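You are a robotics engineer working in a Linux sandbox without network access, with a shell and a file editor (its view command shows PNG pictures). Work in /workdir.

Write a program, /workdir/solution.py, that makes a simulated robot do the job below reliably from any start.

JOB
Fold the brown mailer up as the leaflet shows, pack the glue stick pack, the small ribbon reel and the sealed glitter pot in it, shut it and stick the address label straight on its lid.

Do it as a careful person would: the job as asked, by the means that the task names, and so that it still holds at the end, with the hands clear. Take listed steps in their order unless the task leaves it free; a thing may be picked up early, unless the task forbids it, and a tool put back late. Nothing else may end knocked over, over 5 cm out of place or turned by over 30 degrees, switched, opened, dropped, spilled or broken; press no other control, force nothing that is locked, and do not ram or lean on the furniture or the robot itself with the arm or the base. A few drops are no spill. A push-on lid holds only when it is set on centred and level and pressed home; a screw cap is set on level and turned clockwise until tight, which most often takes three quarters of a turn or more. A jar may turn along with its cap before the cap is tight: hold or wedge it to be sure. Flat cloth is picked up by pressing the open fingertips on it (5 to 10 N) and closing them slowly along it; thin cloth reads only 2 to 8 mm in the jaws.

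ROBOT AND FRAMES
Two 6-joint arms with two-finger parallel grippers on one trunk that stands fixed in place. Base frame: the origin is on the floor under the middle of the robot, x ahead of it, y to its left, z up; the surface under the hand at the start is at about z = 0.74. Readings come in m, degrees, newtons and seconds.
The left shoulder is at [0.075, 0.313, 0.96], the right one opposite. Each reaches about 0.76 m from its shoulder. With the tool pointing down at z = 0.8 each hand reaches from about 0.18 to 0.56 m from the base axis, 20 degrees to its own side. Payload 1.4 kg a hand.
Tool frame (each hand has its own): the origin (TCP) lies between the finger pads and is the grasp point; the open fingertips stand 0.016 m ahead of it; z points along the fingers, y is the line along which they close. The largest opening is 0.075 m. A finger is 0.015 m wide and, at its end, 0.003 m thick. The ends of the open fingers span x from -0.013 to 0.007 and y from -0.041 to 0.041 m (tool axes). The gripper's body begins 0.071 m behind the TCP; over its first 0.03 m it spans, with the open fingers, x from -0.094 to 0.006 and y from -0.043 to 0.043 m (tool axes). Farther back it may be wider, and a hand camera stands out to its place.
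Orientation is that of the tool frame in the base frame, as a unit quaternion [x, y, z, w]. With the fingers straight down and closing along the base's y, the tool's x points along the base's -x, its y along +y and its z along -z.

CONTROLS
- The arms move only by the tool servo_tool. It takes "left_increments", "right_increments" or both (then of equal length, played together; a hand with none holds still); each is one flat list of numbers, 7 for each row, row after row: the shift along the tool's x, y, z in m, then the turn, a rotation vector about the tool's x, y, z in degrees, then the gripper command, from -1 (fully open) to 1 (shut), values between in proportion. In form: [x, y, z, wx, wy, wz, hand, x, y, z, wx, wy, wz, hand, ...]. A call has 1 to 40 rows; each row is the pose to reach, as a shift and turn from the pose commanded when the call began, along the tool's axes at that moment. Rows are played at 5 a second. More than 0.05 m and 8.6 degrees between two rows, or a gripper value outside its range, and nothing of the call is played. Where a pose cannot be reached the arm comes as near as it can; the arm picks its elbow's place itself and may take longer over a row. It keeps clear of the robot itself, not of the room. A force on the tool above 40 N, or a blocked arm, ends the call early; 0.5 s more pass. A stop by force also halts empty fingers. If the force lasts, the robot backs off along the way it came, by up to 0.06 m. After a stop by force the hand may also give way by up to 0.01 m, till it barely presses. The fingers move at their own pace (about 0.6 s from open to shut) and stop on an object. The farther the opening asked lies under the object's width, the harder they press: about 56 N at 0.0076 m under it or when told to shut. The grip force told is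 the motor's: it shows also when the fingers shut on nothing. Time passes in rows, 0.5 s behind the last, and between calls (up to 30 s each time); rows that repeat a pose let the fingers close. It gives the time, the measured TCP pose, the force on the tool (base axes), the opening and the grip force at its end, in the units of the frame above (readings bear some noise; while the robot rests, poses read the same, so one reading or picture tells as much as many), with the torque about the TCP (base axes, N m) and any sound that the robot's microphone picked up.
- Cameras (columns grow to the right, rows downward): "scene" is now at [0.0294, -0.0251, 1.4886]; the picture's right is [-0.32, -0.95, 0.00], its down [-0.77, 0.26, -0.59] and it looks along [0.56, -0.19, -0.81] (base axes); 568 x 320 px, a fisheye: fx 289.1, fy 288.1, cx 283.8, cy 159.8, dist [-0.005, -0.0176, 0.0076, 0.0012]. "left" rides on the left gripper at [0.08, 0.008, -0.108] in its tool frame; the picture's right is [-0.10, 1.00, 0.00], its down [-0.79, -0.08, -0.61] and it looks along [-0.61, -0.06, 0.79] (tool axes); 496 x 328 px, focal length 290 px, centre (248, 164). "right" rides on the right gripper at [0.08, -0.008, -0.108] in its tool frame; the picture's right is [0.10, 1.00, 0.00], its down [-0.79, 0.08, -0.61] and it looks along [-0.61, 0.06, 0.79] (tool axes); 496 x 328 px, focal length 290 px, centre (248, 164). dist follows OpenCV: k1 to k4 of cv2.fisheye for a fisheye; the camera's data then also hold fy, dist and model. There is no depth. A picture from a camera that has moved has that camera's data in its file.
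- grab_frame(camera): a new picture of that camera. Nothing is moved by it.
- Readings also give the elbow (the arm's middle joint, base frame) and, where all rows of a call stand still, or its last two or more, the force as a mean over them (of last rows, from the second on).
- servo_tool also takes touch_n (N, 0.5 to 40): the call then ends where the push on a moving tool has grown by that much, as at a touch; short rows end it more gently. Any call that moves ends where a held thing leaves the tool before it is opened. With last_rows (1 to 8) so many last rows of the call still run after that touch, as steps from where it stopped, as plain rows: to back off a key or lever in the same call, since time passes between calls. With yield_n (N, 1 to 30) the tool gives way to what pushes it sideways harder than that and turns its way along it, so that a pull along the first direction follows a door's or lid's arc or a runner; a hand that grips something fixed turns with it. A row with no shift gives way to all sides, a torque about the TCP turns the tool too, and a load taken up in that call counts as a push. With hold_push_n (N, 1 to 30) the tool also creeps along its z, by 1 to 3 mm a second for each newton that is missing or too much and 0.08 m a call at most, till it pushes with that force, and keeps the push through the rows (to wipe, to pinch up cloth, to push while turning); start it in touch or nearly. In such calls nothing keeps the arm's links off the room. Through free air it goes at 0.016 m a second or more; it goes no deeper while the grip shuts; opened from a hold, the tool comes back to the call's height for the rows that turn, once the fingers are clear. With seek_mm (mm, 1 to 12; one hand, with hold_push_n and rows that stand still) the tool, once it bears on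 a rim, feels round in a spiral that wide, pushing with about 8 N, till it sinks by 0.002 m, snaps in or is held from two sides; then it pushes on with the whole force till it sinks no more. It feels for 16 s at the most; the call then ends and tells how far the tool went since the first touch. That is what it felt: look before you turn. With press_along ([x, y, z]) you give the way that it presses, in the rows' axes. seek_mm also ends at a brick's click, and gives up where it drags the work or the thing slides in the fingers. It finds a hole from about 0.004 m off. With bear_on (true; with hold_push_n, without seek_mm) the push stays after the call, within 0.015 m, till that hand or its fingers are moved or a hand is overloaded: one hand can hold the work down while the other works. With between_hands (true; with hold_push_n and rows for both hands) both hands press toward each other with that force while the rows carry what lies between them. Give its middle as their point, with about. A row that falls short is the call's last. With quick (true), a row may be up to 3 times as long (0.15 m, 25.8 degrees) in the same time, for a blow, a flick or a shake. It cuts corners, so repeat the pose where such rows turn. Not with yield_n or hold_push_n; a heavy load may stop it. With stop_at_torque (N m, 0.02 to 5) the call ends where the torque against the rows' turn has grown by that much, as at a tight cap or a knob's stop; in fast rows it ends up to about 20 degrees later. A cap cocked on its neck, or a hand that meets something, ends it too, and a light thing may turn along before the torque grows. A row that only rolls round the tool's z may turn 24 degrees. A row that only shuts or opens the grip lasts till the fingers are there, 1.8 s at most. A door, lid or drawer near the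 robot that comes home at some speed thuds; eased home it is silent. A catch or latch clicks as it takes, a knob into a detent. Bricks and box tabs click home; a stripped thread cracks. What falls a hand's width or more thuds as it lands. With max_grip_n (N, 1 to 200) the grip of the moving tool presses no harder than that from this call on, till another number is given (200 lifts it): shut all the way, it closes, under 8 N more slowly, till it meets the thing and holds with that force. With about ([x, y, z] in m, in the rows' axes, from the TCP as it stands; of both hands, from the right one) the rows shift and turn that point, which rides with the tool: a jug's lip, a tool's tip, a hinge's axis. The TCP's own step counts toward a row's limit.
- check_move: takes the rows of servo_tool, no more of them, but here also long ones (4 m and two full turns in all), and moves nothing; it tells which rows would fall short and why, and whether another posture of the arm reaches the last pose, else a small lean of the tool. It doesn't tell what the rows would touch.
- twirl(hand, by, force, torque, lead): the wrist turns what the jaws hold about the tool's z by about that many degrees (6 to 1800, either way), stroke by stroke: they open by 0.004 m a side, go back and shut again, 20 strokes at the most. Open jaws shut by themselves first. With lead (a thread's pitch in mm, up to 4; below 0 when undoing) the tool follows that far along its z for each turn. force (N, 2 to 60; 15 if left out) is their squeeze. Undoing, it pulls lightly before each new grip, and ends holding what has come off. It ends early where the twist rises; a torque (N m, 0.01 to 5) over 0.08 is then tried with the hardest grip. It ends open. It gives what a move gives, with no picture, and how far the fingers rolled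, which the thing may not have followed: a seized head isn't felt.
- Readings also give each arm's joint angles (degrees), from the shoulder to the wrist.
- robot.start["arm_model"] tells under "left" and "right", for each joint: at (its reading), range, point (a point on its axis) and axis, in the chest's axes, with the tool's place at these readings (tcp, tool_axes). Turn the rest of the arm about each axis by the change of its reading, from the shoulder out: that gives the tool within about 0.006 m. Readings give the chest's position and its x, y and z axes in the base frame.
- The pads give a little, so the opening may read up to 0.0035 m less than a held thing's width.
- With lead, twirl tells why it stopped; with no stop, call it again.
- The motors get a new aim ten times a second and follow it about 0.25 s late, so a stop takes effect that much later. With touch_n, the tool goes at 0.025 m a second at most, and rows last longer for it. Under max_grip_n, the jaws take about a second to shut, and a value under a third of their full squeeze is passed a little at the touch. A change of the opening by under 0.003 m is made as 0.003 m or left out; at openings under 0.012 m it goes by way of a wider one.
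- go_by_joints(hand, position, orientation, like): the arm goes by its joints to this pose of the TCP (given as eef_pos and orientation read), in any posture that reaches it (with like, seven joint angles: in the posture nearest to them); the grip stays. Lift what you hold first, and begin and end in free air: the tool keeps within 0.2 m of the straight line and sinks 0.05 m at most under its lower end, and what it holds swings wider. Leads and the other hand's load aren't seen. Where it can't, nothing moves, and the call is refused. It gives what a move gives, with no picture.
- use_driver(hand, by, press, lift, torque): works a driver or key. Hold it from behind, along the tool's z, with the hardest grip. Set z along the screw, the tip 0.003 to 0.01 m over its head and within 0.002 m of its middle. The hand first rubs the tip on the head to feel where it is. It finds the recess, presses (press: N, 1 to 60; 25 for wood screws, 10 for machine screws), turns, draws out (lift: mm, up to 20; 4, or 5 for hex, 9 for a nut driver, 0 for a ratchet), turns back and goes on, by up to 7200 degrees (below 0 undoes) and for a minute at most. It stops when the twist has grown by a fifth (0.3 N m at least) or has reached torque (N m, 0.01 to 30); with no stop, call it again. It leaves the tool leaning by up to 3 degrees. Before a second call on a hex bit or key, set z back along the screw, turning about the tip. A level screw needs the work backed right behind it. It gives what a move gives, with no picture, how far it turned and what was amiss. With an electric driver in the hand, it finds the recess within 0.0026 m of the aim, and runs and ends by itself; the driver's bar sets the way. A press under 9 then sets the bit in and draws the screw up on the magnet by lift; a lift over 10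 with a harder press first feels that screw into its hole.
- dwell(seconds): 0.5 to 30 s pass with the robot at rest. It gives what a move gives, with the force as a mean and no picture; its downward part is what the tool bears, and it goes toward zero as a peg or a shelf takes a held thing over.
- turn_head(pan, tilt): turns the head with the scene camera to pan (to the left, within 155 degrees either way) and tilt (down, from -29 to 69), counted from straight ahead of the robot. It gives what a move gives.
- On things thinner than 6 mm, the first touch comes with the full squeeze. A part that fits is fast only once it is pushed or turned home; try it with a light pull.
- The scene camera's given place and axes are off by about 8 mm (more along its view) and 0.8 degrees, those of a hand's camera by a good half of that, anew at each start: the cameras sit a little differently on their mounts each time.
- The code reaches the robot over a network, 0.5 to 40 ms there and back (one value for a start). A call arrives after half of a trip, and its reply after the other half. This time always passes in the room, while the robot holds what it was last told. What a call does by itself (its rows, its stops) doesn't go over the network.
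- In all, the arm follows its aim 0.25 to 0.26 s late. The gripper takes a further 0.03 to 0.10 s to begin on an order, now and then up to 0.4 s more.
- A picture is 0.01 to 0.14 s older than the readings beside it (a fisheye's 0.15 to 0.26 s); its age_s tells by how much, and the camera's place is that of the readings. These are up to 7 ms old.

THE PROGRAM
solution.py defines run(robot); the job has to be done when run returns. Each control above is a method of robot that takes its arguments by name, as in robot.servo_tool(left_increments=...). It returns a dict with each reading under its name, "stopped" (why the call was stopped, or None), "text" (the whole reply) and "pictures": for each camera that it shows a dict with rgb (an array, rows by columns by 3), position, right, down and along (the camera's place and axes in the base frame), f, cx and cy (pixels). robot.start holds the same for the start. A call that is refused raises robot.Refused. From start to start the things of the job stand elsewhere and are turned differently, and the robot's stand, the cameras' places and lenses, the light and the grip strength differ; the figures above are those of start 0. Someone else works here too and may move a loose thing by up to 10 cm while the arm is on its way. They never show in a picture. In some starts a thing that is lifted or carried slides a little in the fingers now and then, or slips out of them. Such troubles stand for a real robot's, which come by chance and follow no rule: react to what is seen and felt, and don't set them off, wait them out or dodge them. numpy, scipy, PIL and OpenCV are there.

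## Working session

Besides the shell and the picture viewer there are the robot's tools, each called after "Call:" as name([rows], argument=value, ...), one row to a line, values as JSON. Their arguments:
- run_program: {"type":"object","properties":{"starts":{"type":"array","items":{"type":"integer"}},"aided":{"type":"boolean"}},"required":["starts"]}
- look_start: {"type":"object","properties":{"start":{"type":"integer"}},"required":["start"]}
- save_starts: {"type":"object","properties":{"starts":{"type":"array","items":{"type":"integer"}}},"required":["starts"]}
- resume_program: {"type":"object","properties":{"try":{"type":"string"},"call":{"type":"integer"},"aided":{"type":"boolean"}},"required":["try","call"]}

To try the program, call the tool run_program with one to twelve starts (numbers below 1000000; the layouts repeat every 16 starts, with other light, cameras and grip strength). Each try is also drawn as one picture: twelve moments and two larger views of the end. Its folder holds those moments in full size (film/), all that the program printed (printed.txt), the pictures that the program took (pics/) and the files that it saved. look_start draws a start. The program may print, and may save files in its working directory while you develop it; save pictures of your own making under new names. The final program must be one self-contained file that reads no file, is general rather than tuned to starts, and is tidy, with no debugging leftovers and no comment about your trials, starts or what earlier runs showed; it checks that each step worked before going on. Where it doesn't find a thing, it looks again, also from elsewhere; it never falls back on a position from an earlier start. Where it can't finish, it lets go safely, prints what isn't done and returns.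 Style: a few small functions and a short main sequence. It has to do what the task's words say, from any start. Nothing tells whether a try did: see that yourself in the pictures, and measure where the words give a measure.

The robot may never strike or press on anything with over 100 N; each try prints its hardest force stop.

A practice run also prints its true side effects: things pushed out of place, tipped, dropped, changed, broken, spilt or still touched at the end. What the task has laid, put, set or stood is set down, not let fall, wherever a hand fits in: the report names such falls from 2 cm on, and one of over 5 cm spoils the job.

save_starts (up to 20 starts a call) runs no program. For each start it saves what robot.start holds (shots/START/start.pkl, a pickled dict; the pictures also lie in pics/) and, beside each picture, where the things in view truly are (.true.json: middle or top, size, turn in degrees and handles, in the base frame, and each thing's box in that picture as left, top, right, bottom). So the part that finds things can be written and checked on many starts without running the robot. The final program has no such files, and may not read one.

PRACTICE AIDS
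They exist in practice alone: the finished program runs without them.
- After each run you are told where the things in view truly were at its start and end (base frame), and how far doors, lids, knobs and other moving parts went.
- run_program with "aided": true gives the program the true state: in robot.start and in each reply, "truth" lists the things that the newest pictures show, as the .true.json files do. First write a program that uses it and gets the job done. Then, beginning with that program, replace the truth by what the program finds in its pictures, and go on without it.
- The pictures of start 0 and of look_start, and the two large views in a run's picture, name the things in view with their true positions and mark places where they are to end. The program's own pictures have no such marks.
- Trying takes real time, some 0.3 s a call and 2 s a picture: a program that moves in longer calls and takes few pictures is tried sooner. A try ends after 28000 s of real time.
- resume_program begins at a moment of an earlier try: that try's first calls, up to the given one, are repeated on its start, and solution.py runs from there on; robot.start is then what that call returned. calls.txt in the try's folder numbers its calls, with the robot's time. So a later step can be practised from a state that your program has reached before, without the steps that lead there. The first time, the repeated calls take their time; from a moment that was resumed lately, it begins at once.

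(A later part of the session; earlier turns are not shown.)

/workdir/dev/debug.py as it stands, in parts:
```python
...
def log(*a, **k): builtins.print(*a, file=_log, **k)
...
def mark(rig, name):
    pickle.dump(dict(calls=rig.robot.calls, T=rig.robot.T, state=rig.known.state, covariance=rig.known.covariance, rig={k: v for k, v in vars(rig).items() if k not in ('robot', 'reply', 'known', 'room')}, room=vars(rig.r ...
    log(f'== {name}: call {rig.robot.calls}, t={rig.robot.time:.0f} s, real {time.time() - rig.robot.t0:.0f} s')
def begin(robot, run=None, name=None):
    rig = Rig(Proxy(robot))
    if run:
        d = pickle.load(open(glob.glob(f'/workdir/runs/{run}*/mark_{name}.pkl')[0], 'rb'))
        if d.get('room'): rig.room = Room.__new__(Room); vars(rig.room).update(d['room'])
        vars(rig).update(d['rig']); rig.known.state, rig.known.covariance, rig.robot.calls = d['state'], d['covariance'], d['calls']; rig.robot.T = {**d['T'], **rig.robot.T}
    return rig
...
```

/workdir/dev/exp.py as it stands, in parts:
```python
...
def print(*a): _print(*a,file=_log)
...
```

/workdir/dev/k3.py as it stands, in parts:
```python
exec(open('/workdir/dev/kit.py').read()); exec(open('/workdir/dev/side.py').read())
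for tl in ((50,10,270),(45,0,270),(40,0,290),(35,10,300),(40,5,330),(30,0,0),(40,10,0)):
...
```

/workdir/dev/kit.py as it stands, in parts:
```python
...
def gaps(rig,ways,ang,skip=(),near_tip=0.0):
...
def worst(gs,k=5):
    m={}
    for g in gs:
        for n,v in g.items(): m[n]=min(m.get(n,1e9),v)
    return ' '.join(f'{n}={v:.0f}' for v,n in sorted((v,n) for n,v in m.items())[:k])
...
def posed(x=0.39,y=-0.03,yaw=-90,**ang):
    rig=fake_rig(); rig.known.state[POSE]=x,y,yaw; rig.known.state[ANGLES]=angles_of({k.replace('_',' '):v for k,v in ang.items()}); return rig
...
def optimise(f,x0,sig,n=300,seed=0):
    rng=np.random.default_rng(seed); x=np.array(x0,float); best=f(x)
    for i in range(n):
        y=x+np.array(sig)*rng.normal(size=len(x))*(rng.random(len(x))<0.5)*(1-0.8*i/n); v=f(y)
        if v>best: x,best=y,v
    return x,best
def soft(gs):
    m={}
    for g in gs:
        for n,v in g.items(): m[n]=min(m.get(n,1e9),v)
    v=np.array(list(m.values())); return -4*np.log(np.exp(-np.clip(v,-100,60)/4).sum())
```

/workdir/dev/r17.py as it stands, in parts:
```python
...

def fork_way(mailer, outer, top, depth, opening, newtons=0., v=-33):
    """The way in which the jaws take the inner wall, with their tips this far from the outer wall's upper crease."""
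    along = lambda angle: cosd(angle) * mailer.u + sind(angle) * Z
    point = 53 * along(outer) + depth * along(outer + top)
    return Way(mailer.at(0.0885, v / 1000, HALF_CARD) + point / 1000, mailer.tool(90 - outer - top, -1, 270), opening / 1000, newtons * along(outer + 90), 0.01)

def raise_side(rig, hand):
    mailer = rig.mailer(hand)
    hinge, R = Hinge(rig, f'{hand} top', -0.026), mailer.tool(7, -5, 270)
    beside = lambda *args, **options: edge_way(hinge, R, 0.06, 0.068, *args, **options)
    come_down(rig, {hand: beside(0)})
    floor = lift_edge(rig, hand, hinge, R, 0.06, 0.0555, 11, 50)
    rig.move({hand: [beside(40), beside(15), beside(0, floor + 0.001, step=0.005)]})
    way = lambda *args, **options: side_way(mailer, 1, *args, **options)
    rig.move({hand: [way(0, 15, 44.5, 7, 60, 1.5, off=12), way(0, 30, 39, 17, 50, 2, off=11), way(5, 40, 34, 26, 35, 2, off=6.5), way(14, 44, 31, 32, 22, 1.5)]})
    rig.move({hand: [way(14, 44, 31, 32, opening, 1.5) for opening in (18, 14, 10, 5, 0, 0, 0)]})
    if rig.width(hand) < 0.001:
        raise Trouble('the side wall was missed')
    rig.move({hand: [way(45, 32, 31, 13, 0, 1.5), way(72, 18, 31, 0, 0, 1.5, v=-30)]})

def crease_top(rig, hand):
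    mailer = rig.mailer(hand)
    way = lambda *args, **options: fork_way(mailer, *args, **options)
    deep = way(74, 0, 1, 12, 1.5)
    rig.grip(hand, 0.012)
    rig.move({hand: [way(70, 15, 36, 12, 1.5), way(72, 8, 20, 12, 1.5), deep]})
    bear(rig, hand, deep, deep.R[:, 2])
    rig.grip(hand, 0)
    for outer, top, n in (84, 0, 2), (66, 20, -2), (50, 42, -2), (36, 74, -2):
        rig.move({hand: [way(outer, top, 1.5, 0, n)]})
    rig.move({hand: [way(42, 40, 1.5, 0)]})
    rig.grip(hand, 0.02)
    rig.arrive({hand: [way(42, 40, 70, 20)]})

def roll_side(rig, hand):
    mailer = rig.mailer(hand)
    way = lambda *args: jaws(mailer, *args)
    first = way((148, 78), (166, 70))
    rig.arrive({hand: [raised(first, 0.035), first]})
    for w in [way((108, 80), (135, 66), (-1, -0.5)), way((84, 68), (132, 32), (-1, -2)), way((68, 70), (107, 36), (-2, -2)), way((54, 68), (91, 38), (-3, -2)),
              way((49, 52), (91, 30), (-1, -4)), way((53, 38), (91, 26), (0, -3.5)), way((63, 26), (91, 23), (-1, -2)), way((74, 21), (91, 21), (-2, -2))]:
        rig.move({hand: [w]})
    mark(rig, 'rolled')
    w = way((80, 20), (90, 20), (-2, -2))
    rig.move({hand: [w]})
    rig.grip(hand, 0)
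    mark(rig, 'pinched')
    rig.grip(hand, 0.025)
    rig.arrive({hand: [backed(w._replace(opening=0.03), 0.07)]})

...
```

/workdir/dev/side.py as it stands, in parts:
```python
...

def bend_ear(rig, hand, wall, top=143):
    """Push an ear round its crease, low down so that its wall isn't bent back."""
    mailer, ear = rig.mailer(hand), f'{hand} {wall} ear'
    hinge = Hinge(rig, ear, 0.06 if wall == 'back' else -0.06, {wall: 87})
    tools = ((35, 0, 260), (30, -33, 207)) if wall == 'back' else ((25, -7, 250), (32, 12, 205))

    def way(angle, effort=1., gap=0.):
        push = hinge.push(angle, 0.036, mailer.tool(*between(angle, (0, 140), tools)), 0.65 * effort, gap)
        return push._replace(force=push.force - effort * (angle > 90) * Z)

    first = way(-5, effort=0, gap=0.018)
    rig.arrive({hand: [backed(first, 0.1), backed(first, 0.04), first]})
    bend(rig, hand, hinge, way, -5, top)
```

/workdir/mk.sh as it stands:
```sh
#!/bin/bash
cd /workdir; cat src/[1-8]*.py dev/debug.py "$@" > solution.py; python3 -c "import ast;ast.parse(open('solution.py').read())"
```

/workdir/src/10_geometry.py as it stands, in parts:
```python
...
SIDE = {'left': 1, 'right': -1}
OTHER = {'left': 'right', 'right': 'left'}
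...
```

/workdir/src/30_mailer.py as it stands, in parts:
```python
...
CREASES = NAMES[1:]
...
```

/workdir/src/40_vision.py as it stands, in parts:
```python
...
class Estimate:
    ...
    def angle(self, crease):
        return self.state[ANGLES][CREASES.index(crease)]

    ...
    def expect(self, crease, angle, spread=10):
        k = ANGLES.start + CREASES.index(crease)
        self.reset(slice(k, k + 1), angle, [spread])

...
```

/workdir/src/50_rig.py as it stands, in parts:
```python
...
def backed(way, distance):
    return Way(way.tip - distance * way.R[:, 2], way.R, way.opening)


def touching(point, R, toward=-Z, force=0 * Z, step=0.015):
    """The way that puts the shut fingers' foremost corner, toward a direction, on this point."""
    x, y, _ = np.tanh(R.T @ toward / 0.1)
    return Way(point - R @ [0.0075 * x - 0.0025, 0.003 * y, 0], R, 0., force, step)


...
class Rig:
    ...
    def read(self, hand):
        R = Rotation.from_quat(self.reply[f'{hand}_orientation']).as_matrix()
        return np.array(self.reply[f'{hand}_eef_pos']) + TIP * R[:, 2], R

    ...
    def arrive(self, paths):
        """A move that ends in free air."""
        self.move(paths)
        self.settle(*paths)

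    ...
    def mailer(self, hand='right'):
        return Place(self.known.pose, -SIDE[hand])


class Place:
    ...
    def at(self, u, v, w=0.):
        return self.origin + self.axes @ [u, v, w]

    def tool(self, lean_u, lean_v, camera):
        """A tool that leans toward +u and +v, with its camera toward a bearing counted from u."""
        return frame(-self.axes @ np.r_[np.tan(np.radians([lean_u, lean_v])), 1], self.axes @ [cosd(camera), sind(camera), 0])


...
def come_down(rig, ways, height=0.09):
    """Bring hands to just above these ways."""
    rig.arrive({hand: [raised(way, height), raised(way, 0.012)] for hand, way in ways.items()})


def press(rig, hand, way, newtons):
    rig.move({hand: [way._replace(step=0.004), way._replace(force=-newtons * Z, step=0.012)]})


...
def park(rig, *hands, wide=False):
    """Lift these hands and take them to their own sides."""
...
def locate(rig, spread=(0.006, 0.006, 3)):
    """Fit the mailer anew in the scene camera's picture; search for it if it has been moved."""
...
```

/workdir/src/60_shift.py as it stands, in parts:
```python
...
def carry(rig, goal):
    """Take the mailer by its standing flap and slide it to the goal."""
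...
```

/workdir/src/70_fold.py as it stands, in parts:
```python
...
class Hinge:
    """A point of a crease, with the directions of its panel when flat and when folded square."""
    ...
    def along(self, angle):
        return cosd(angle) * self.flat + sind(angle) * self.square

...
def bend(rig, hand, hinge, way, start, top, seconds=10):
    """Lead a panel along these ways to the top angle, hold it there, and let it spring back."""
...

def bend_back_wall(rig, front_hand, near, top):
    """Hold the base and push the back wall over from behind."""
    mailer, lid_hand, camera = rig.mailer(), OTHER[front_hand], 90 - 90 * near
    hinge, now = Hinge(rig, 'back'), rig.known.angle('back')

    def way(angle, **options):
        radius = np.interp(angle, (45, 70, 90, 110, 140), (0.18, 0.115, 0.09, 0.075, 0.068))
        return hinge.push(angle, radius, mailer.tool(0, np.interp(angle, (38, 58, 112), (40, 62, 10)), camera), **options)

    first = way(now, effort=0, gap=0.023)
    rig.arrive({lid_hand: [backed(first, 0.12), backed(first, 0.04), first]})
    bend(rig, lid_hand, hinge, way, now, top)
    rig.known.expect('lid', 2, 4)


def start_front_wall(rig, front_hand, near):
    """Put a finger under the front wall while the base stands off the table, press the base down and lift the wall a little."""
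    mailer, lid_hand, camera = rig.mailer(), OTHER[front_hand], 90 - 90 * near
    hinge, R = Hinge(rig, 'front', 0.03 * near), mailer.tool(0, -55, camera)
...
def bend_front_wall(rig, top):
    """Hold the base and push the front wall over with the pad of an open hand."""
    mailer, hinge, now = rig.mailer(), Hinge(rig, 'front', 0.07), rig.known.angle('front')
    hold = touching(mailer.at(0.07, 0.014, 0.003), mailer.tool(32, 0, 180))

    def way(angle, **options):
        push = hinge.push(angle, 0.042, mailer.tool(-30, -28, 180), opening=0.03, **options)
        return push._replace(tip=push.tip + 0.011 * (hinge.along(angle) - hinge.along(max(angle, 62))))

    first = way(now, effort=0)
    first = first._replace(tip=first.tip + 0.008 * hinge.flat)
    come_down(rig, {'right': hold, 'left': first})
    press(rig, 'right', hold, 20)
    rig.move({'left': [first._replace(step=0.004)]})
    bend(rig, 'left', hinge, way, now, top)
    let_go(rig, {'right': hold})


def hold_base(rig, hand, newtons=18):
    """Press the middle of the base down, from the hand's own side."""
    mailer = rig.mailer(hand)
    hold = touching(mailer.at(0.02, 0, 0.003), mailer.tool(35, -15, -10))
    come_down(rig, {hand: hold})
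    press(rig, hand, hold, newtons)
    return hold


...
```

```bash
cd /workdir; cat runs/037*/log.txt | cut -c1-230; python3 - <<'E'
import json,glob
d=json.load(open(glob.glob('shots/9/*scene*.true.json')[0] if glob.glob('shots/9/*scene*.true.json') else glob.glob('shots/9/pics/*scene*.true.json')[0]))
for t in (d if isinstance(d,list) else d.get('things',d)): print(json.dumps(t)[:420])
E
```

```text
47 arrive: l(34 -87 8) e(1 5 1) F(-1 -0 1) w0 r(34 6 34) e(1 -1 0) F(-0 0 1) w0 | (390 18 765) 176 t27 back=26
48 press: r(32 10 1) e(-1 3 -4) F(0 -0 20) w0 | (390 23 741) 176 t0 back=26 front=20
49 bend: l(34 -89 18) e(2 -3 -5) F(-1 -2 -4) w0 | (390 23 741) 176 t0 back=26 front=33
50 bear: l(34 -84 24) e(1 -3 -4) F(-3 -4 -7) w0 | (390 23 741) 176 t0 back=26 front=42
51 bear: l(34 -84 24) e(1 -2 -3) F(-1 -2 -3) w0 | (390 23 741) 176 t0 back=26 front=42
52 wait 1 | (390 23 741) 176 t0 back=26 front=42
53 arrive: l(35 -155 37) e(2 -1 -2) F(1 -0 -1) w0 | (390 23 741) 176 t0 back=26 front=20
54 arrive: r(32 4 97) e(-1 -3 3) F(1 1 -1) w0 | (390 23 741) 176 t0 back=26 front=20
55 arrive: r(127 334 191) e(0 3 1) F(-2 -0 -0) w0 | (390 23 741) 176 t0 front=20
56 arrive: l(-0 -32 17) e(-3 1 -0) F(3 -0 2) w0 | (390 23 741) 176 t0 back=26 front=20
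57 press: l(5 -36 -1) e(3 -3 -6) F(2 -2 14) w0 | (390 23 741) 176 t0 back=26 front=20
58   look scene ok n216 0.91  (398 22 176) front=22~4 back=27~1 | (390 23 741) 176 t0 back=26 front=20
59 arrive: r(3 224 56) e(0 -1 -3) F(-0 2 1) w0 | (390 23 741) 176 t0 back=26 front=20
60 bend: r(-0 -17 57) e(-3 -21 11) F(4 5 6) w0 | (390 23 741) 176 t0 back=138 front=20 LbackE=-6 lid=9 RbackE=-6
61 bear: r(-1 -16 57) e(-3 -22 8) F(-1 -1 5) w0 | (390 23 741) 176 t0 back=138 front=20 LbackE=-8 lid=8 RbackE=-8
62 bear: r(-2 -15 57) e(-4 -22 6) F(-3 -3 4) w0 | (390 23 741) 176 t0 back=138 front=20 LbackE=-8 lid=8 RbackE=-8
63 wait 10 | (390 23 741) 176 t0 back=138 front=20 LbackE=-8 lid=8 RbackE=-8
64 arrive: r(1 123 153) e(-1 0 2) F(0 1 -0) w0 | (390 23 741) 176 t0 back=81 front=20
65 arrive: l(1 -33 59) e(-1 -0 4) F(3 -1 1) w0 | (390 23 741) 176 t0 back=81 front=20
66 arrive: l(165 -271 189) e(-1 -3 -1) F(-3 1 1) w0 r(127 332 190) e(2 1 -0) F(-2 -1 1) w0 | (390 23 741) 176 t0 back=81 front=20
67   look scene ok n207 0.81  (397 22 176) front=22~3 back=80~2 | (390 23 741) 176 t0 front=20
== back: call 67, t=0 s, real 116 s
68 arrive: r(-1 78 176) e(-1 -0 0) F(3 3 -0) w50 | (390 23 741) 176 t0 back=81 front=20
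69 carry: r(-0 77 175) e(-0 -1 -1) F(1 0 -1) w2 | (390 16 742) 177 t0 back=82 flap=6 front=20 lid=2
70 carry: r(-72 36 177) e(2 -1 1) F(1 0 0) w2 | (401 -17 742) -90 t0 back=86 flap=2 front=20 lid=2
71 arrive: r(-74 66 217) e(2 0 -0) F(4 1 -1) w50 | (401 -17 741) -90 t0 back=81 front=20
72 arrive: r(280 -139 190) e(0 1 0) F(-0 1 0) w50 | (401 -17 741) -90 t0 
73   look scene ok n234 0.93  (405 -18 -90) front=20~1 back=79~1 lid=3~2 | (401 -17 741) -90 t0 
== carried: call 73, t=0 s, real 143 s
74 arrive: r(55 12 22) e(-6 -2 2) F(0 -1 2) w0 l(61 -91 26) e(0 -1 3) F(-0 -1 2) w30 | (401 -17 741) -90 t0 back=81 front=20
75 press: r(67 9 2) e(5 -5 -6) F(3 -1 24) w0 | (401 -17 741) -90 t0 back=81 front=20
76 bend_front_wall: l(62 -90 11) e(1 -1 -0) F(0 -1 1) w30 | (401 -16 741) -90 t0 back=81 front=20
77 bend: l(64 -9 33) e(-11 -2 -5) F(-3 -8 11) w30 | (401 -16 741) -90 t0 back=81 front=141 LfrontE=-12 RfrontE=-12
78 wait 10 | (401 -17 741) -89 t0 back=81 front=145 LfrontE=-23 RfrontE=-23
79 arrive: l(49 -87 107) e(7 2 1) F(2 0 0) w30 | (401 -16 741) -89 t0 back=81 front=86 LfrontE=-10 RfrontE=-10
80 arrive: r(64 13 99) e(3 -1 0) F(-0 -0 -0) w0 | (401 -16 741) -89 t0 back=81 front=86 RfrontE=-10
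81 arrive: l(-324 -160 191) e(-5 -8 1) F(0 2 1) w30 r(280 -154 192) e(-1 3 2) F(-1 3 1) w0 | (401 -16 741) -89 t0 LfrontE=-10 RfrontE=-10
82   look scene ok n267 0.73  (406 -18 -89) front=85~6 back=79~1 lid=3~1 | (401 -16 741) -89 t0 LfrontE=-10 RfrontE=-10
== front: call 82, t=0 s, real 210 s
{"name": "brown mailer", "centre": [0.428, 0.02, 0.741], "size": [0.176, 0.103, 0.003], "yaw": -122.0, "tilt": 0, "foot_top_z": [0.74, 0.743], "box": [329, 152, 390, 216]}
{"name": "glue stick pack", "centre": [0.567, 0.437, 0.757], "size": [0.104, 0.028, 0.018], "yaw": -169.0, "tilt": 21, "foot_top_z": [0.74, 0.774], "box": [254, 81, 275, 104]}
{"name": "brown mailer inside", "top": [0.431, 0.018, 0.743], "size": [0.132, 0.076], "yaw": -122.0}
{"name": "small ribbon reel", "centre": [0.495, 0.286, 0.764], "size": [0.054, 0.054, 0.024], "yaw": 36.0, "tilt": 0, "foot_top_z": [0.752, 0.776], "box": [284, 114, 301, 132]}
{"name": "sealed glitter pot", "centre": [0.448, 0.405, 0.765], "size": [0.04, 0.04, 0.026], "yaw": 146.0, "tilt": 0, "foot_top_z": [0.752, 0.778], "box": [245, 111, 259, 125]}
{"name": "address label", "centre": [0.488, -0.289, 0.815], "size": [0.05, 0.075, 0.0], "yaw": -122.0, "tilt": 0, "foot_top_z": [0.815, 0.816], "box": [452, 188, 478, 216]}
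{"name": "label feeder", "centre": [0.527, -0.314, 0.777], "size": [0.12, 0.118, 0.075], "yaw": -122.0, "tilt": 0, "foot_top_z": [0.74, 0.815], "box": [440, 170, 496, 230]}
{"name": "brown mailer right inner wall", "centre": [0.336, -0.128, 0.741], "handles": [[0.326, -0.143, 0.741]], "moves": "turns", "axis": [-0.85, 0.53, 0.0], "pivot": [0.349, -0.106, 0.741], "now": -0.0, "shut_open": [90.0, 0.0], "box": [373, 215, 411, 248]}
{"name": "brown mailer right wall top", "centre": [0.351, -0.103, 0.741], "moves": "turns", "axis": [-0.85, 0.53, 0.0], "pivot": [0.353, -0.1, 0.741], "now": -0.0, "shut_open": [90.0, 0.0], "box": [373, 215, 401, 233]}
{"name": "order parts board", "centre": [0.49, 0.346, 0.746], "size": [0.159, 0.249, 0.012], "yaw": -90.0, "tilt": 0, "foot_top_z": [0.74, 0.752], "box": [233, 86, 315, 160]}
{"name": "brown mailer right back ear", "centre": [0.436, -0.112, 0.741], "handles": [[0.424, -0.124, 0.741]], "moves": "turns", "axis": [-0.85, 0.53, 0.0], "pivot": [0.45, -0.094, 0.741], "now": 0.0, "shut_open": [90.0, 0.0], "box": [390, 189, 409, 210]}
{"name": "brown mailer right outer wall", "centre": [0.367, -0.078, 0.741], "moves": "turns", "axis": [-0.85, 0.53, 0.0], "pivot": [0.381, -0.055, 0.741], "now": -0.0, "shut_open": [90.0, 0.0], "box": [361, 198, 402, 232]}
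{"name": "brown mailer right lid wing", "centre": [0.509, -0.144, 0.741], "handles": [[0.509, -0.164, 0.741]], "moves": "turns", "axis": [-0.85, 0.53, 0.0], "pivot": [0.517, -0.126, 0.741], "now": 0.0, "shut_open": [90.0, 0.0], "box": [402, 174, 428, 193]}
{"name": "brown mailer right front ear", "centre": [0.306, -0.031, 0.741], "handles": [[0.3, -0.047, 0.741]], "moves": "turns", "axis": [-0.85, 0.53, 0.0], "pivot": [0.316, -0.011, 0.741], "now": -0.0, "shut_open": [90.0, 0.0], "box": [347, 215, 369, 235]}
```

View /workdir/runs/055_start9/film.png

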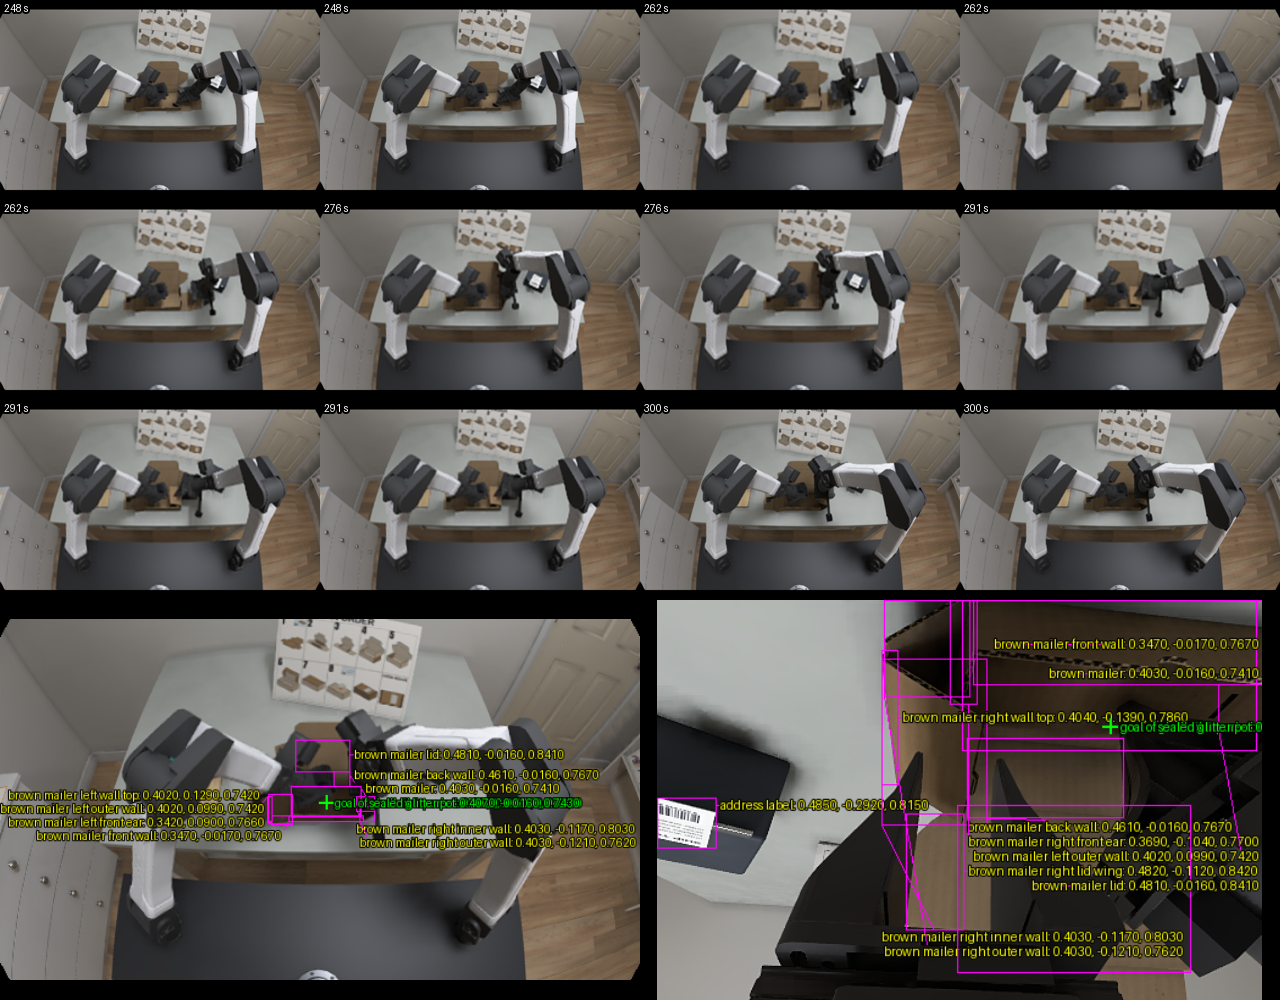

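```bash
cd /workdir; cat > dev/k7.py <<'E'
exec(open('/workdir/dev/kit.py').read())
P=((0.37,0.06,170),(0.41,0.0,186))
rigs=[posed(x,y,yaw) for x,y,yaw in P]
def G(x,top=153):
    gs=[]
    for rig in rigs:
        m=rig.mailer()
        hold=touching(m.at(x[0]/1000,x[1]/1000,0.003),m.tool(*x[2:5]),force=-13*Z)
        g=gaps(rig,{'left':hold},{'back':top,'front':20,'back ear':-25},skip=[('l','front')]); gs.append(g)
    return gs
print(worst(G([0,-35,0,-52,0],140)));print(worst(G([0,-35,0,-52,0])))
for x0 in ([0,-35,0,-52,0],[70,-35,25,-52,0],[80,-35,25,-52,-45],[100,-20,30,-50,90],[-80,-35,-10,-55,0]):
    f=lambda x: soft(G(x))-100*(x[1]<-40)-100*(abs(x[0])>115)-100*(x[3]<-60)
    x,b=optimise(f,x0,(15,6,6,4,20),250)
    print(x.round(),round(b),worst(G(x),6))
E
time python3 dev/k7.py
```

```text
l:flap=7 l:lid=12 l:table=12 l:Lwing=14 l:LfrontE=19
l:flap=-21 l:lid=-1 l:Lwing=2 l:table=12 l:LfrontE=19
[ 13. -39.  26. -52. -41.] -14 l:flap=-14 l:lid=-2 l:table=12 l:Rwing=17 l:RfrontE=37 l:Lwing=38
[ 74. -39.  34. -51. -15.] -8 l:flap=-4 l:lid=-1 l:Rwing=-1 l:stand=-0 l:RfrontE=3 l:table=14
[112. -27.  22. -38. -72.] -1 l:Rwing=-1 l:joint=12 l:RfrontE=19 l:lid=22 l:table=24 l:RbackE=24
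[110. -40.  24. -44.  76.] -5 l:RfrontE=-1 l:Rwing=-1 l:joint=6 l:table=6 l:stand=9 l:flap=12
[-114.  -40.   -5.  -54.  -27.] -1 l:LfrontE=2 l:Lwing=3 l:table=14 l:joint=16 l:flap=19 l:lid=31
real	0m5.416s
user	0m5.458s
sys	0m0.088s
```

```bash
cd /workdir; python3 - <<'E'
import re
s=open('src/70_fold.py').read(); side=open('dev/side.py').read(); r=open('dev/r17.py').read()
def get(t,name):
    m=re.search(r'^def '+name+r'\(.*?(?=^def |\Z)',t,re.S|re.M); return m.group(0).rstrip()+'\n\n\n'
s=s.rstrip()+'\n\n\n'
s=s.replace(get(s,'lift_edge'),get(side,'lift_edge')).replace(get(s,'bend_ear'),get(side,'bend_ear'))
s=s.replace(get(s,'bend_back_wall'),'''def bend_back_wall(rig, front_hand, near, top):
    """Hold the base and push the back wall over from behind."""
    mailer, lid_hand, camera = rig.mailer(), OTHER[front_hand], 90 - 90 * near
    hinge, now = Hinge(rig, 'back'), rig.known.angle('back')

    def way(angle, effort=1., gap=0.):
        radius = np.interp(angle, (45, 70, 90, 110, 135), (0.18, 0.115, 0.09, 0.07, 0.056))
        R = mailer.tool(0, np.interp(angle, (38, 58, 112), (40, 62, 10)), camera)
        push = hinge.push(angle, radius, R, effort * np.interp(angle, (142, 152), (1, 1.3)), gap)
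        return push._replace(force=push.force - np.interp(angle, (130, 145), (0.35, 0.1)) * np.linalg.norm(push.force) * hinge.along(angle))

    first = way(now, effort=0, gap=0.023)
    rig.arrive({lid_hand: [backed(first, 0.12), backed(first, 0.04), first]})
    bend(rig, lid_hand, hinge, way, now, top)
    rig.known.expect('lid', 0, 4)


''')
s=s.replace("Hinge(rig, 'front', 0.07), rig.known.angle('front')\n    hold = touching(mailer.at(0.07, 0.014, 0.003), mailer.tool(32, 0, 180))","Hinge(rig, 'front', 0.055), rig.known.angle('front')\n    hold = touching(mailer.at(0.08, 0.017, 0.003), mailer.tool(37, -8, 181))")
s=s.replace("mailer.tool(-30, -28, 180), opening=0.03","mailer.tool(-42, -25, 168), opening=0.03")
s=s.replace("mailer.at(0.02, 0, 0.003), mailer.tool(35, -15, -10)","mailer.at(0.02, -0.003, 0.003), mailer.tool(35, -20, -10)")
open('src/70_fold.py','w').write(s.rstrip()+'\n')
open('src/75_sides.py','w').write('\n\n# ---------------------------------------------------------------- rolling the side walls\n\n'+(get(side,'side_way')+''.join(get(r,n) for n in ('jaws','fork_way','raise_side','crease_top','roll_side'))).rstrip()+'\n')
E
cat > dev/r18.py <<'E'
def test(robot):
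    rig = begin(robot, '031', 'x')
    start_front_wall(rig, 'left', 1)
    mailer = rig.mailer()
    hold = touching(mailer.at(0, -0.035, 0.003), mailer.tool(0, -52, 0))
    park(rig, 'right')
    come_down(rig, {'left': hold}, 0.12)
    press(rig, 'left', hold, 13)
    locate(rig)
    mark(rig, 'held')
    bend_back_wall(rig, 'left', 1, 153)
    rig.arrive({'left': [hold._replace(step=0.02), backed(hold, 0.06)]})
    park(rig, *SIDE); locate(rig)
    mark(rig, 'back')
    carry(rig, np.array([0.39, -0.02, -90]))
    locate(rig)
    mark(rig, 'carried')
    bend_front_wall(rig, 149)
    park(rig, *SIDE); locate(rig)
    mark(rig, 'front')
E
./mk.sh dev/r18.py; cat dev/r13.py dev/r14.py dev/r16.py | head -70
```

```text
def raise_side(rig, hand):
    mailer = rig.mailer(hand)
    hinge, R = Hinge(rig, f'{hand} top', -0.026), mailer.tool(7, -5, 270)
    beside = lambda *args, **options: edge_way(hinge, R, 0.06, 0.068, *args, **options)
    come_down(rig, {hand: beside(0)})
    floor = lift_edge(rig, hand, hinge, R, 0.06, 0.0555, 11, 50)
    rig.move({hand: [beside(40), beside(15), beside(0, floor + 0.001, step=0.005)]})
    way = lambda *args, **options: side_way(mailer, 1, *args, **options)
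    rig.move({hand: [way(0, 15, 44.5, 7, 60, 1.5, off=12), way(0, 30, 39, 17, 50, 2, off=11), way(5, 40, 34, 26, 35, 2, off=6.5), way(14, 44, 31, 32, 22, 1.5)]})
    rig.move({hand: [way(14, 44, 31, 32, opening, 1.5) for opening in (18, 14, 10, 5, 0, 0, 0)]})
    if rig.width(hand) < 0.001:
        raise Trouble('the side wall was missed')
    rig.move({hand: [way(45, 32, 31, 13, 0, 1.5), way(70, 22, 31, -2, 0, 1.5)]})
    mark(rig, 'gripped')
    rig.move({hand: [way(68, 22, 31, 0, opening, 1) for opening in (10, 20, 30)] + [way(68, 22, 12, 12, 40, 1, v=-18)]})
    for w in [way(86, a, 12, 25, 40, min(7, a / 8), v=-15, forward=12) for a in (25, 45, 60, 72, 85, 100, 115)]:
        rig.move({hand: [w]})
    last = way(52, 40, 30, 25, 40, v=-15, forward=12)
    rig.arrive({hand: [way(85, 80, 16, 25, 40, 3, v=-15, forward=12), way(70, 50, 20, 25, 40, 1, v=-15, forward=12), last, raised(last, 0.04)]})

def test(robot):
    rig = begin(robot, '028_start0', 'calibrated')
    hand = 'right'
    hold = hold_base(rig, OTHER[hand], 22)
    raise_side(rig, hand)
    mark(rig, 'creased')
def test(robot):
    rig = begin(robot, '050', 'creased')
    hand = 'right'
    mailer = rig.mailer(hand)
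    way = lambda outer, rolled, lean, opening, *forces, off=3, r=34: side_way(mailer, -1, outer, rolled, r, lean, opening, *forces, off=off, v=-6, forward=22)
    first = way(40, 5, 30, 20, r=20, off=10)
    rig.arrive({hand: [raised(first, 0.06), first]})
    for w in [way(66, 30, 35, 30, 2, r=14), way(72, 55, 35, 40, 5, r=14), way(76, 80, 35, 38, 8, r=14), way(82, 100, 35, 34, 8, 1, r=14), way(86, 120, 30, 27, 7, 2, r=16), way(88, 140, 20, 23, 6, 4, r=20), way(88, 155, 10, 21, 5, 5, r=24), way(89, 170, 0, 16, 4, 6, r=30)]:
        rig.move({hand: [w]})
    mark(rig, 'rolled')
    w = way(89, 180, 0, 10, 0, 2, off=1.5)._replace(force=-2 * mailer.u - 2 * Z)
    for o in 0.009, 0:
        rig.move({hand: [w._replace(opening=o)] * 3})
    rig.move({hand: [w._replace(opening=0.025, force=0 * Z)] * 3})
    rig.arrive({hand: [backed(w._replace(opening=0.03), 0.07)]})
def roll_side(rig, hand):
    mailer = rig.mailer(hand)
    way = lambda outer, rolled, lean, opening, *forces, off=3: side_way(mailer, -1, outer, rolled, 34, lean, opening, *forces, off=off, v=-6, forward=22)
    first = way(19, 67, 25, 20, off=14)
    rig.arrive({hand: [raised(first, 0.04), first]})
    for w in [way(40, 72, 25, 25, 1), way(60, 80, 28, 50, 2), way(72, 85, 28, 58, 2), way(87, 92, 30, 46, 2.5, 1), way(88, 120, 18, 41, 3.5, 3), way(88, 150, 6, 29, 4, 5), way(89, 165, 0, 20, 4, 6), way(89, 172, 0, 15, 4, 6)]:
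        rig.move({hand: [w]})
        log(sorted(rig.robot.seen))  if 0 else 0
    mark(rig, 'rolled')
    w = way(89, 180, 0, 10, 0, 2, off=1.5)._replace(force=-2 * mailer.u - 2 * Z)
    for o in 0.009, 0:
        rig.move({hand: [w._replace(opening=o)] * 3})
    rig.move({hand: [w._replace(opening=0.025, force=0 * Z)] * 3})
    rig.arrive({hand: [backed(w._replace(opening=0.03), 0.07)]})

def test(robot):
    rig = begin(robot, '052', 'creased')
    roll_side(rig, 'right')
    mark(rig, 'side')
```

Call:
resume_program(try="031_start9", call=46, aided=true)

```text
start 9: the program ran to its end; ended at 163 s after 23 calls; force stops 0; side effects: none; picture: runs/056_start9/film.png
truly, at the start (base frame, m): brown mailer middle [0.428, 0.02, 0.741], turned -122.0 degrees; glue stick pack middle [0.567, 0.437, 0.757], turned -169.0 degrees; brown mailer inside top [0.431, 0.018, 0.743], turned -122.0 degrees; small ribbon reel middle [0.495, 0.286, 0.764], turned 36.0 degrees; sealed glitter pot middle [0.448, 0.405, 0.765], turned 146.0 degrees; address label middle [0.488, -0.289, 0.815], turned -122.0 degrees; label feeder middle [0.527, -0.314, 0.777], turned -122.0 degrees; brown mailer right inner wall middle [0.336, -0.128, 0.741], turned to -0.0 degrees (shut 90.0, open 0.0); brown mailer right wall top middle [0.351, -0.103, 0.741], turned to -0.0 degrees (shut 90.0, open 0.0); order parts board middle [0.49, 0.346, 0.746], turned -90.0 degrees; brown mailer right back ear middle [0.436, -0.112, 0.741], turned to 0.0 degrees (shut 90.0, open 0.0); brown mailer right outer wall middle [0.367, -0.078, 0.741], turned to -0.0 degrees (shut 90.0, open 0.0); brown mailer right lid wing middle [0.509, -0.144, 0.741], turned to 0.0 degrees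 (shut 90.0, open 0.0); brown mailer right front ear middle [0.306, -0.031, 0.741], turned to -0.0 degrees (shut 90.0, open 0.0)
truly, at the end (base frame, m): brown mailer middle [0.39, 0.024, 0.741], turned 176.0 degrees; glue stick pack middle [0.567, 0.437, 0.757], turned -169.0 degrees; brown mailer inside top [0.39, 0.02, 0.743], turned 176.0 degrees; small ribbon reel middle [0.495, 0.286, 0.764], turned 36.0 degrees; sealed glitter pot middle [0.448, 0.405, 0.765], turned 146.0 degrees; brown mailer tuck flap middle [0.387, -0.032, 0.917], turned to -1.4 degrees (shut 90.0, open 0.0); brown mailer lid middle [0.387, -0.027, 0.844], turned to -8.0 degrees (shut 90.0, open 0.0); brown mailer right lid wing middle [0.291, -0.02, 0.845], turned to 0.3 degrees (shut 90.0, open 0.0); brown mailer left lid wing middle [0.483, -0.033, 0.845], turned to 0.1 degrees (shut 90.0, open 0.0); brown mailer back wall middle [0.387, -0.025, 0.768], turned to 94.4 degrees (shut 90.0, open 0.0); brown mailer right back ear middle [0.285, -0.034, 0.768], turned to -43.4 degrees (shut 90.0, open 0.0); brown mailer left back ear middle [0.487, -0.048, 0.768], turned to -43.4 degrees (shut 90.0, open 0.0); brown mailer front wall middle [0.396, 0.1, 0.75], turned to 18.4 degrees (shut 90.0, open 0.0); brown mailer right outer wall middle [0.276, 0.032, 0.742], turned to 0.1 degrees (shut 90.0, open 0.0); brown mailer right front ear middle [0.289, 0.106, 0.749], turned to 0.0 degrees (shut 90.0, open 0.0); brown mailer left outer wall middle [0.505, 0.016, 0.742], turned to 0.2 degrees (shut 90.0, open 0.0)
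truly, parts that move: brown mailer right inner wall turns from 90 (shut) to 0 (open) degrees: -0 at the start, -0 to 0.1 on the way, 0.1 at the end; brown mailer right wall top turns from 90 (shut) to 0 (open) degrees: -0 at the start, -0.1 to -0 on the way, -0.1 at the end; brown mailer right back ear turns from 90 (shut) to 0 (open) degrees: 0 at the start, -76.5 to 0.2 on the way, -43.4 at the end; brown mailer right outer wall turns from 90 (shut) to 0 (open) degrees: -0 at the start, -0 to 2.7 on the way, 0.1 at the end; brown mailer right lid wing turns from 90 (shut) to 0 (open) degrees: 0 at the start, 0 to 0.3 on the way, 0.3 at the end; brown mailer right front ear turns from 90 (shut) to 0 (open) degrees: -0 at the start, -0 to -0 on the way, 0 at the end; brown mailer back wall turns from 90 (shut) to 0 (open) degrees: -0 at the start, -0 to 160.3 on the way, 94.4 at the end; brown mailer front wall turns from 90 (shut) to 0 (open) degrees: 0 at the start, 0 to 39.9 on the way, 18.4 at the end
```

```bash
cd /workdir; cat > lg.sh <<'E'
#!/bin/bash
d=$(ls -d /workdir/runs/${1}* | tail -1); echo $d; cat $d/log.txt | cut -c1-${2:-215}
E
chmod +x lg.sh; ./lg.sh | tail -32
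```

```text
51 wait 1 | (390 23 741) 176 t0 back=26 front=40
52 arrive: l(31 -158 38) e(-2 -4 -1) F(2 2 0) w0 | (390 23 741) 176 t0 back=26 front=18
53 arrive: r(34 8 94) e(2 1 0) F(-2 -1 1) w0 | (390 23 741) 176 t0 back=26 front=18
54 arrive: r(126 329 194) e(-1 -2 4) F(-2 0 0) w0 | (390 23 741) 176 t0 front=18
55 arrive: l(4 -30 19) e(2 3 1) F(1 0 0) w0 | (390 23 741) 176 t0 back=26 front=18
56 press: l(0 -37 -1) e(-2 -4 -6) F(2 1 14) w0 | (390 23 741) 176 t0 back=26 front=18
57   look scene ok n218 0.89  (398 22 176) front=21~4 back=27~1 | (390 23 741) 176 t0 back=26 front=18
== held: call 57, t=0 s, real 56 s
58 arrive: r(3 225 57) e(1 -0 -1) F(-1 1 0) w0 | (390 23 741) 176 t0 back=26 front=18
59 bend: r(1 -4 42) e(-2 -9 14) F(-2 4 15) w0 | (390 23 741) 176 t0 back=144 flap=-2 front=18 LbackE=-20 RbackE=-20
60 bear: r(1 -6 39) e(-2 -5 22) F(3 7 18) w0 | (390 23 741) 176 t0 back=148 flap=-4 front=18 LbackE=-31 lid=-5 RbackE=-31
61 bear: r(1 -8 35) e(-2 -3 27) F(2 8 19) w0 | (390 24 741) 176 t0 back=153 flap=-5 front=18 LbackE=-50 lid=-12 RbackE=-50
62 bear: r(1 -10 30) e(-1 -3 24) F(3 8 19) w0 | (390 24 741) 176 t0 back=160 flap=-6 front=18 LbackE=-72 lid=-21 RbackE=-72
63 wait 10 | (390 24 741) 176 t0 back=160 flap=-6 front=18 LbackE=-76 lid=-22 RbackE=-76
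64 arrive: r(0 101 151) e(-2 -1 1) F(0 1 -2) w0 | (390 24 741) 176 t0 back=96 front=18 lid=-8
65 arrive: l(-0 -81 42) e(-2 -1 0) F(3 1 0) w0 | (390 24 741) 176 t0 back=96 front=18 lid=-8
66 arrive: l(167 -271 190) e(0 -3 0) F(-0 0 -0) w0 r(128 333 189) e(3 2 -1) F(1 -1 -1) w0 | (390 24 741) 176 t0 front=18 lid=-8 RbackE=-43
67   look scene ok n238 0.68  (397 22 176) front=21~3 back=99~2 | (390 24 741) 176 t0 front=18 lid=-8 RbackE=-43
== back: call 67, t=0 s, real 133 s
68 arrive: r(-5 22 175) e(-5 0 -1) F(2 2 -0) w50 | (390 24 741) 176 t0 back=94 front=18 LbackE=-43 lid=-8 RbackE=-43
69 carry: r(1 21 173) e(1 -0 -2) F(-0 1 -0) w0 | (390 24 741) 176 t0 back=94 front=18 LbackE=-43 lid=-8 RbackE=-43
Traceback (most recent call last):
  File "solution.py", line 1145, in run
    try: test(robot)
         ~~~~^^^^^^^
  File "solution.py", line 1161, in test
    carry(rig, np.array([0.39, -0.02, -90]))
    ~~~~~^^^^^^^^^^^^^^^^^^^^^^^^^^^^^^^^^^^
  File "solution.py", line 827, in carry
    raise Trouble('the flap was missed')
<run_path>.Trouble: the flap was missed
```

```bash
cd /workdir; cat >> dev/debug.py <<'E'
def cheat(rig):
    for c in CREASES:
        t = rig.robot.T.get(c) or rig.robot.T.get(c.replace(' top', ' top'))
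        if t and 'now' in t: rig.known.expect(c, t['now'], 1.5)
E
sed -i 's/effort \* np.interp(angle, (142, 152), (1, 1.3))/effort * np.interp(angle, (138, 148), (1, 1.7))/' src/70_fold.py
cat > dev/r18.py <<'E'
def test(robot):
    rig = begin(robot, '056', 'held')
    mailer = rig.mailer()
    hold = touching(mailer.at(0, -0.035, 0.003), mailer.tool(0, -52, 0))
    bend_back_wall(rig, 'left', 1, 147)
    rig.arrive({'left': [hold._replace(step=0.02), backed(hold, 0.06)]})
    cheat(rig); park(rig, *SIDE); locate(rig)
    mark(rig, 'back')
    carry(rig, np.array([0.39, -0.02, -90]))
    locate(rig)
    mark(rig, 'carried')
    bend_front_wall(rig, 146)
    cheat(rig); park(rig, *SIDE); locate(rig)
    mark(rig, 'front')
    log(sorted(rig.robot.T))
E
./mk.sh dev/r18.py; cat dev/r11.py dev/r12.py
```

```text
def rolling_way(mailer, outer, rolled, lean, opening, newtons, inward=0.):
    R = mailer.tool(lean, -22, 270)
    across = cosd(lean) * mailer.u - sind(lean) * Z
    inner = side_point(mailer, outer, rolled, 0.035, v=-0.008) + 0.003 * across * (outer + rolled + lean < 180)
    force = newtons * (cosd(outer + rolled) * Z - max(0, sind(outer + rolled)) * mailer.u) - inward * mailer.u
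    return Way(inner + opening / 2 * across - 0.002 * R[:, 2], R, opening, force, 0.012)
ROLL = [(68, 50, 25, 0.035, 1), (75, 70, 20, 0.055, 2.5), (77, 95, 15, 0.062, 3.5), (78, 120, 10, 0.056, 4), (80, 140, 6, 0.044, 4), (84, 160, 3, 0.028, 4, 1), (87, 172, 0, 0.017, 4, 2)]

def test(robot):
    rig = begin(robot, '044', 'raised')
    hand = 'right'; mailer = rig.mailer(hand)
    rig.aim[hand] = rig.command(hand, Way(side_point(mailer, 92, 8, 0.031, 0, -0.026), mailer.tool(-10, -5, 270), 0, 3.5 * (cosd(92) * Z - sind(92) * mailer.u)))[0]
    rig.robot.calls = 116
    def crease(outer, rolled, radius, newtons, lean=25, opening=0.04):
        normal = cosd(outer + rolled) * Z - sind(outer + rolled) * mailer.u
        across = cosd(lean) * mailer.u - sind(lean) * Z
        return Way(side_point(mailer, outer, rolled, radius, v=-0.015) - opening / 2 * across, mailer.tool(lean, -12, 270), opening, newtons * normal, 0.012)
    rig.move({hand: [crease(80, 8, 0.031, 1, 2, 0)] + [crease(80, 8, 0.031, 0, 2, o) for o in (0.01, 0.02, 0.03)]})
    rig.move({hand: [crease(72, 8, 0.015, 0, 12)]})
    rig.move({hand: [crease(88, 15, 0.015, 1.5, 20)]})
    for a in 30, 45, 60, 75:
        rig.move({hand: [crease(92, a, 0.015, min(6, a / 6))]})
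    rig.wait(3)
    last = crease(55, 35, 0.03, 0)
    rig.move({hand: [crease(85, 55, 0.015, 3), crease(70, 45, 0.02, 1), last]})
    first = rolling_way(mailer, 45, 25, 30, 0.02, 0)
    rig.arrive({hand: [raised(last, 0.04), raised(first, 0.045), first]})
    mark(rig, 'creased')
    for st in ROLL:
        rig.move({hand: [rolling_way(mailer, *st)]})
    mark(rig, 'rolled')
    w = rolling_way(mailer, 88, 180, 0, 0.0095, 2, 2)
    for o in 0.009, 0:
        rig.move({hand: [w._replace(opening=o)] * 3})
    rig.move({hand: [w._replace(opening=0.02, force=0 * Z)] * 3})
    rig.arrive({hand: [backed(w._replace(opening=0.025), 0.07)]})
    mark(rig, 'side')
    rig.view(hand)
def test(robot):
    rig = begin(robot, '037', 'front')
    hand = 'right'
    hold = hold_base(rig, OTHER[hand], 22)
    bend_ear(rig, hand, 'back'); bend_ear(rig, hand, 'front')
    mark(rig, 'ears')
    raise_side(rig, hand)
    mark(rig, 'creased')
    roll_side(rig, hand)
    mark(rig, 'side')
    rig.view(hand)
```

Call:
resume_program(try="056_start9", call=57, aided=true)

```text
start 9: the program ran to its end; ended at 207 s after 27 calls; force stops 0; side effects: none; picture: runs/057_start9/film.png
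truly, at the start (base frame, m): brown mailer middle [0.428, 0.02, 0.741], turned -122.0 degrees; glue stick pack middle [0.567, 0.437, 0.757], turned -169.0 degrees; brown mailer inside top [0.431, 0.018, 0.743], turned -122.0 degrees; small ribbon reel middle [0.495, 0.286, 0.764], turned 36.0 degrees; sealed glitter pot middle [0.448, 0.405, 0.765], turned 146.0 degrees; address label middle [0.488, -0.289, 0.815], turned -122.0 degrees; label feeder middle [0.527, -0.314, 0.777], turned -122.0 degrees; brown mailer right inner wall middle [0.336, -0.128, 0.741], turned to -0.0 degrees (shut 90.0, open 0.0); brown mailer right wall top middle [0.351, -0.103, 0.741], turned to -0.0 degrees (shut 90.0, open 0.0); order parts board middle [0.49, 0.346, 0.746], turned -90.0 degrees; brown mailer right back ear middle [0.436, -0.112, 0.741], turned to 0.0 degrees (shut 90.0, open 0.0); brown mailer right outer wall middle [0.367, -0.078, 0.741], turned to -0.0 degrees (shut 90.0, open 0.0); brown mailer right lid wing middle [0.509, -0.144, 0.741], turned to 0.0 degrees (shut 90.0, open 0.0); brown mailer right front ear middle [0.306, -0.031, 0.741], turned to -0.0 degrees (shut 90.0, open 0.0)
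truly, at the end (base frame, m): brown mailer middle [0.382, -0.017, 0.741], turned -88.0 degrees; glue stick pack middle [0.567, 0.437, 0.757], turned -169.0 degrees; brown mailer inside top [0.386, -0.017, 0.743], turned -88.0 degrees; small ribbon reel middle [0.495, 0.286, 0.764], turned 36.0 degrees; address label middle [0.488, -0.289, 0.815], turned -122.0 degrees; brown mailer right inner wall middle [0.387, -0.19, 0.742], turned to 0.1 degrees (shut 90.0, open 0.0); brown mailer right front ear middle [0.309, -0.126, 0.746], turned to 0.0 degrees (shut 90.0, open 0.0); brown mailer right wall top middle [0.386, -0.161, 0.742], turned to -0.2 degrees (shut 90.0, open 0.0); brown mailer left inner wall middle [0.377, 0.157, 0.742], turned to -0.0 degrees (shut 90.0, open 0.0); brown mailer right lid wing middle [0.454, -0.111, 0.844], turned to -1.4 degrees (shut 90.0, open 0.0); brown mailer right outer wall middle [0.386, -0.132, 0.742], turned to 0.0 degrees (shut 90.0, open 0.0); brown mailer left front ear middle [0.303, 0.088, 0.746], turned to 0.0 degrees (shut 90.0, open 0.0); brown mailer left wall top middle [0.378, 0.128, 0.742], turned to 0.0 degrees (shut 90.0, open 0.0); brown mailer left lid wing middle [0.447, 0.081, 0.844], turned to 0.1 degrees (shut 90.0, open 0.0); brown mailer left outer wall middle [0.379, 0.098, 0.742], turned to 0.6 degrees (shut 90.0, open 0.0); order parts board middle [0.49, 0.346, 0.746], turned -90.0 degrees
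truly, parts that move: brown mailer right inner wall turns from 90 (shut) to 0 (open) degrees: -0 at the start, -0 to 0.1 on the way, 0.1 at the end; brown mailer right wall top turns from 90 (shut) to 0 (open) degrees: -0 at the start, -0.2 to -0 on the way, -0.2 at the end; brown mailer right back ear turns from 90 (shut) to 0 (open) degrees: 0 at the start, -49 to 0.2 on the way, -25.1 at the end; brown mailer right outer wall turns from 90 (shut) to 0 (open) degrees: -0 at the start, -0 to 1.3 on the way, 0 at the end; brown mailer right lid wing turns from 90 (shut) to 0 (open) degrees: 0 at the start, -1.4 to 0.3 on the way, -1.4 at the end; brown mailer right front ear turns from 90 (shut) to 0 (open) degrees: -0 at the start, -0 to -0 on the way, 0 at the end; brown mailer front wall turns from 90 (shut) to 0 (open) degrees: 1.2 at the start, 1.2 to 39.9 on the way, 10.9 at the end; brown mailer back wall turns from 90 (shut) to 0 (open) degrees: 26.2 at the start, 25.6 to 152 on the way, 80.5 at the end
```

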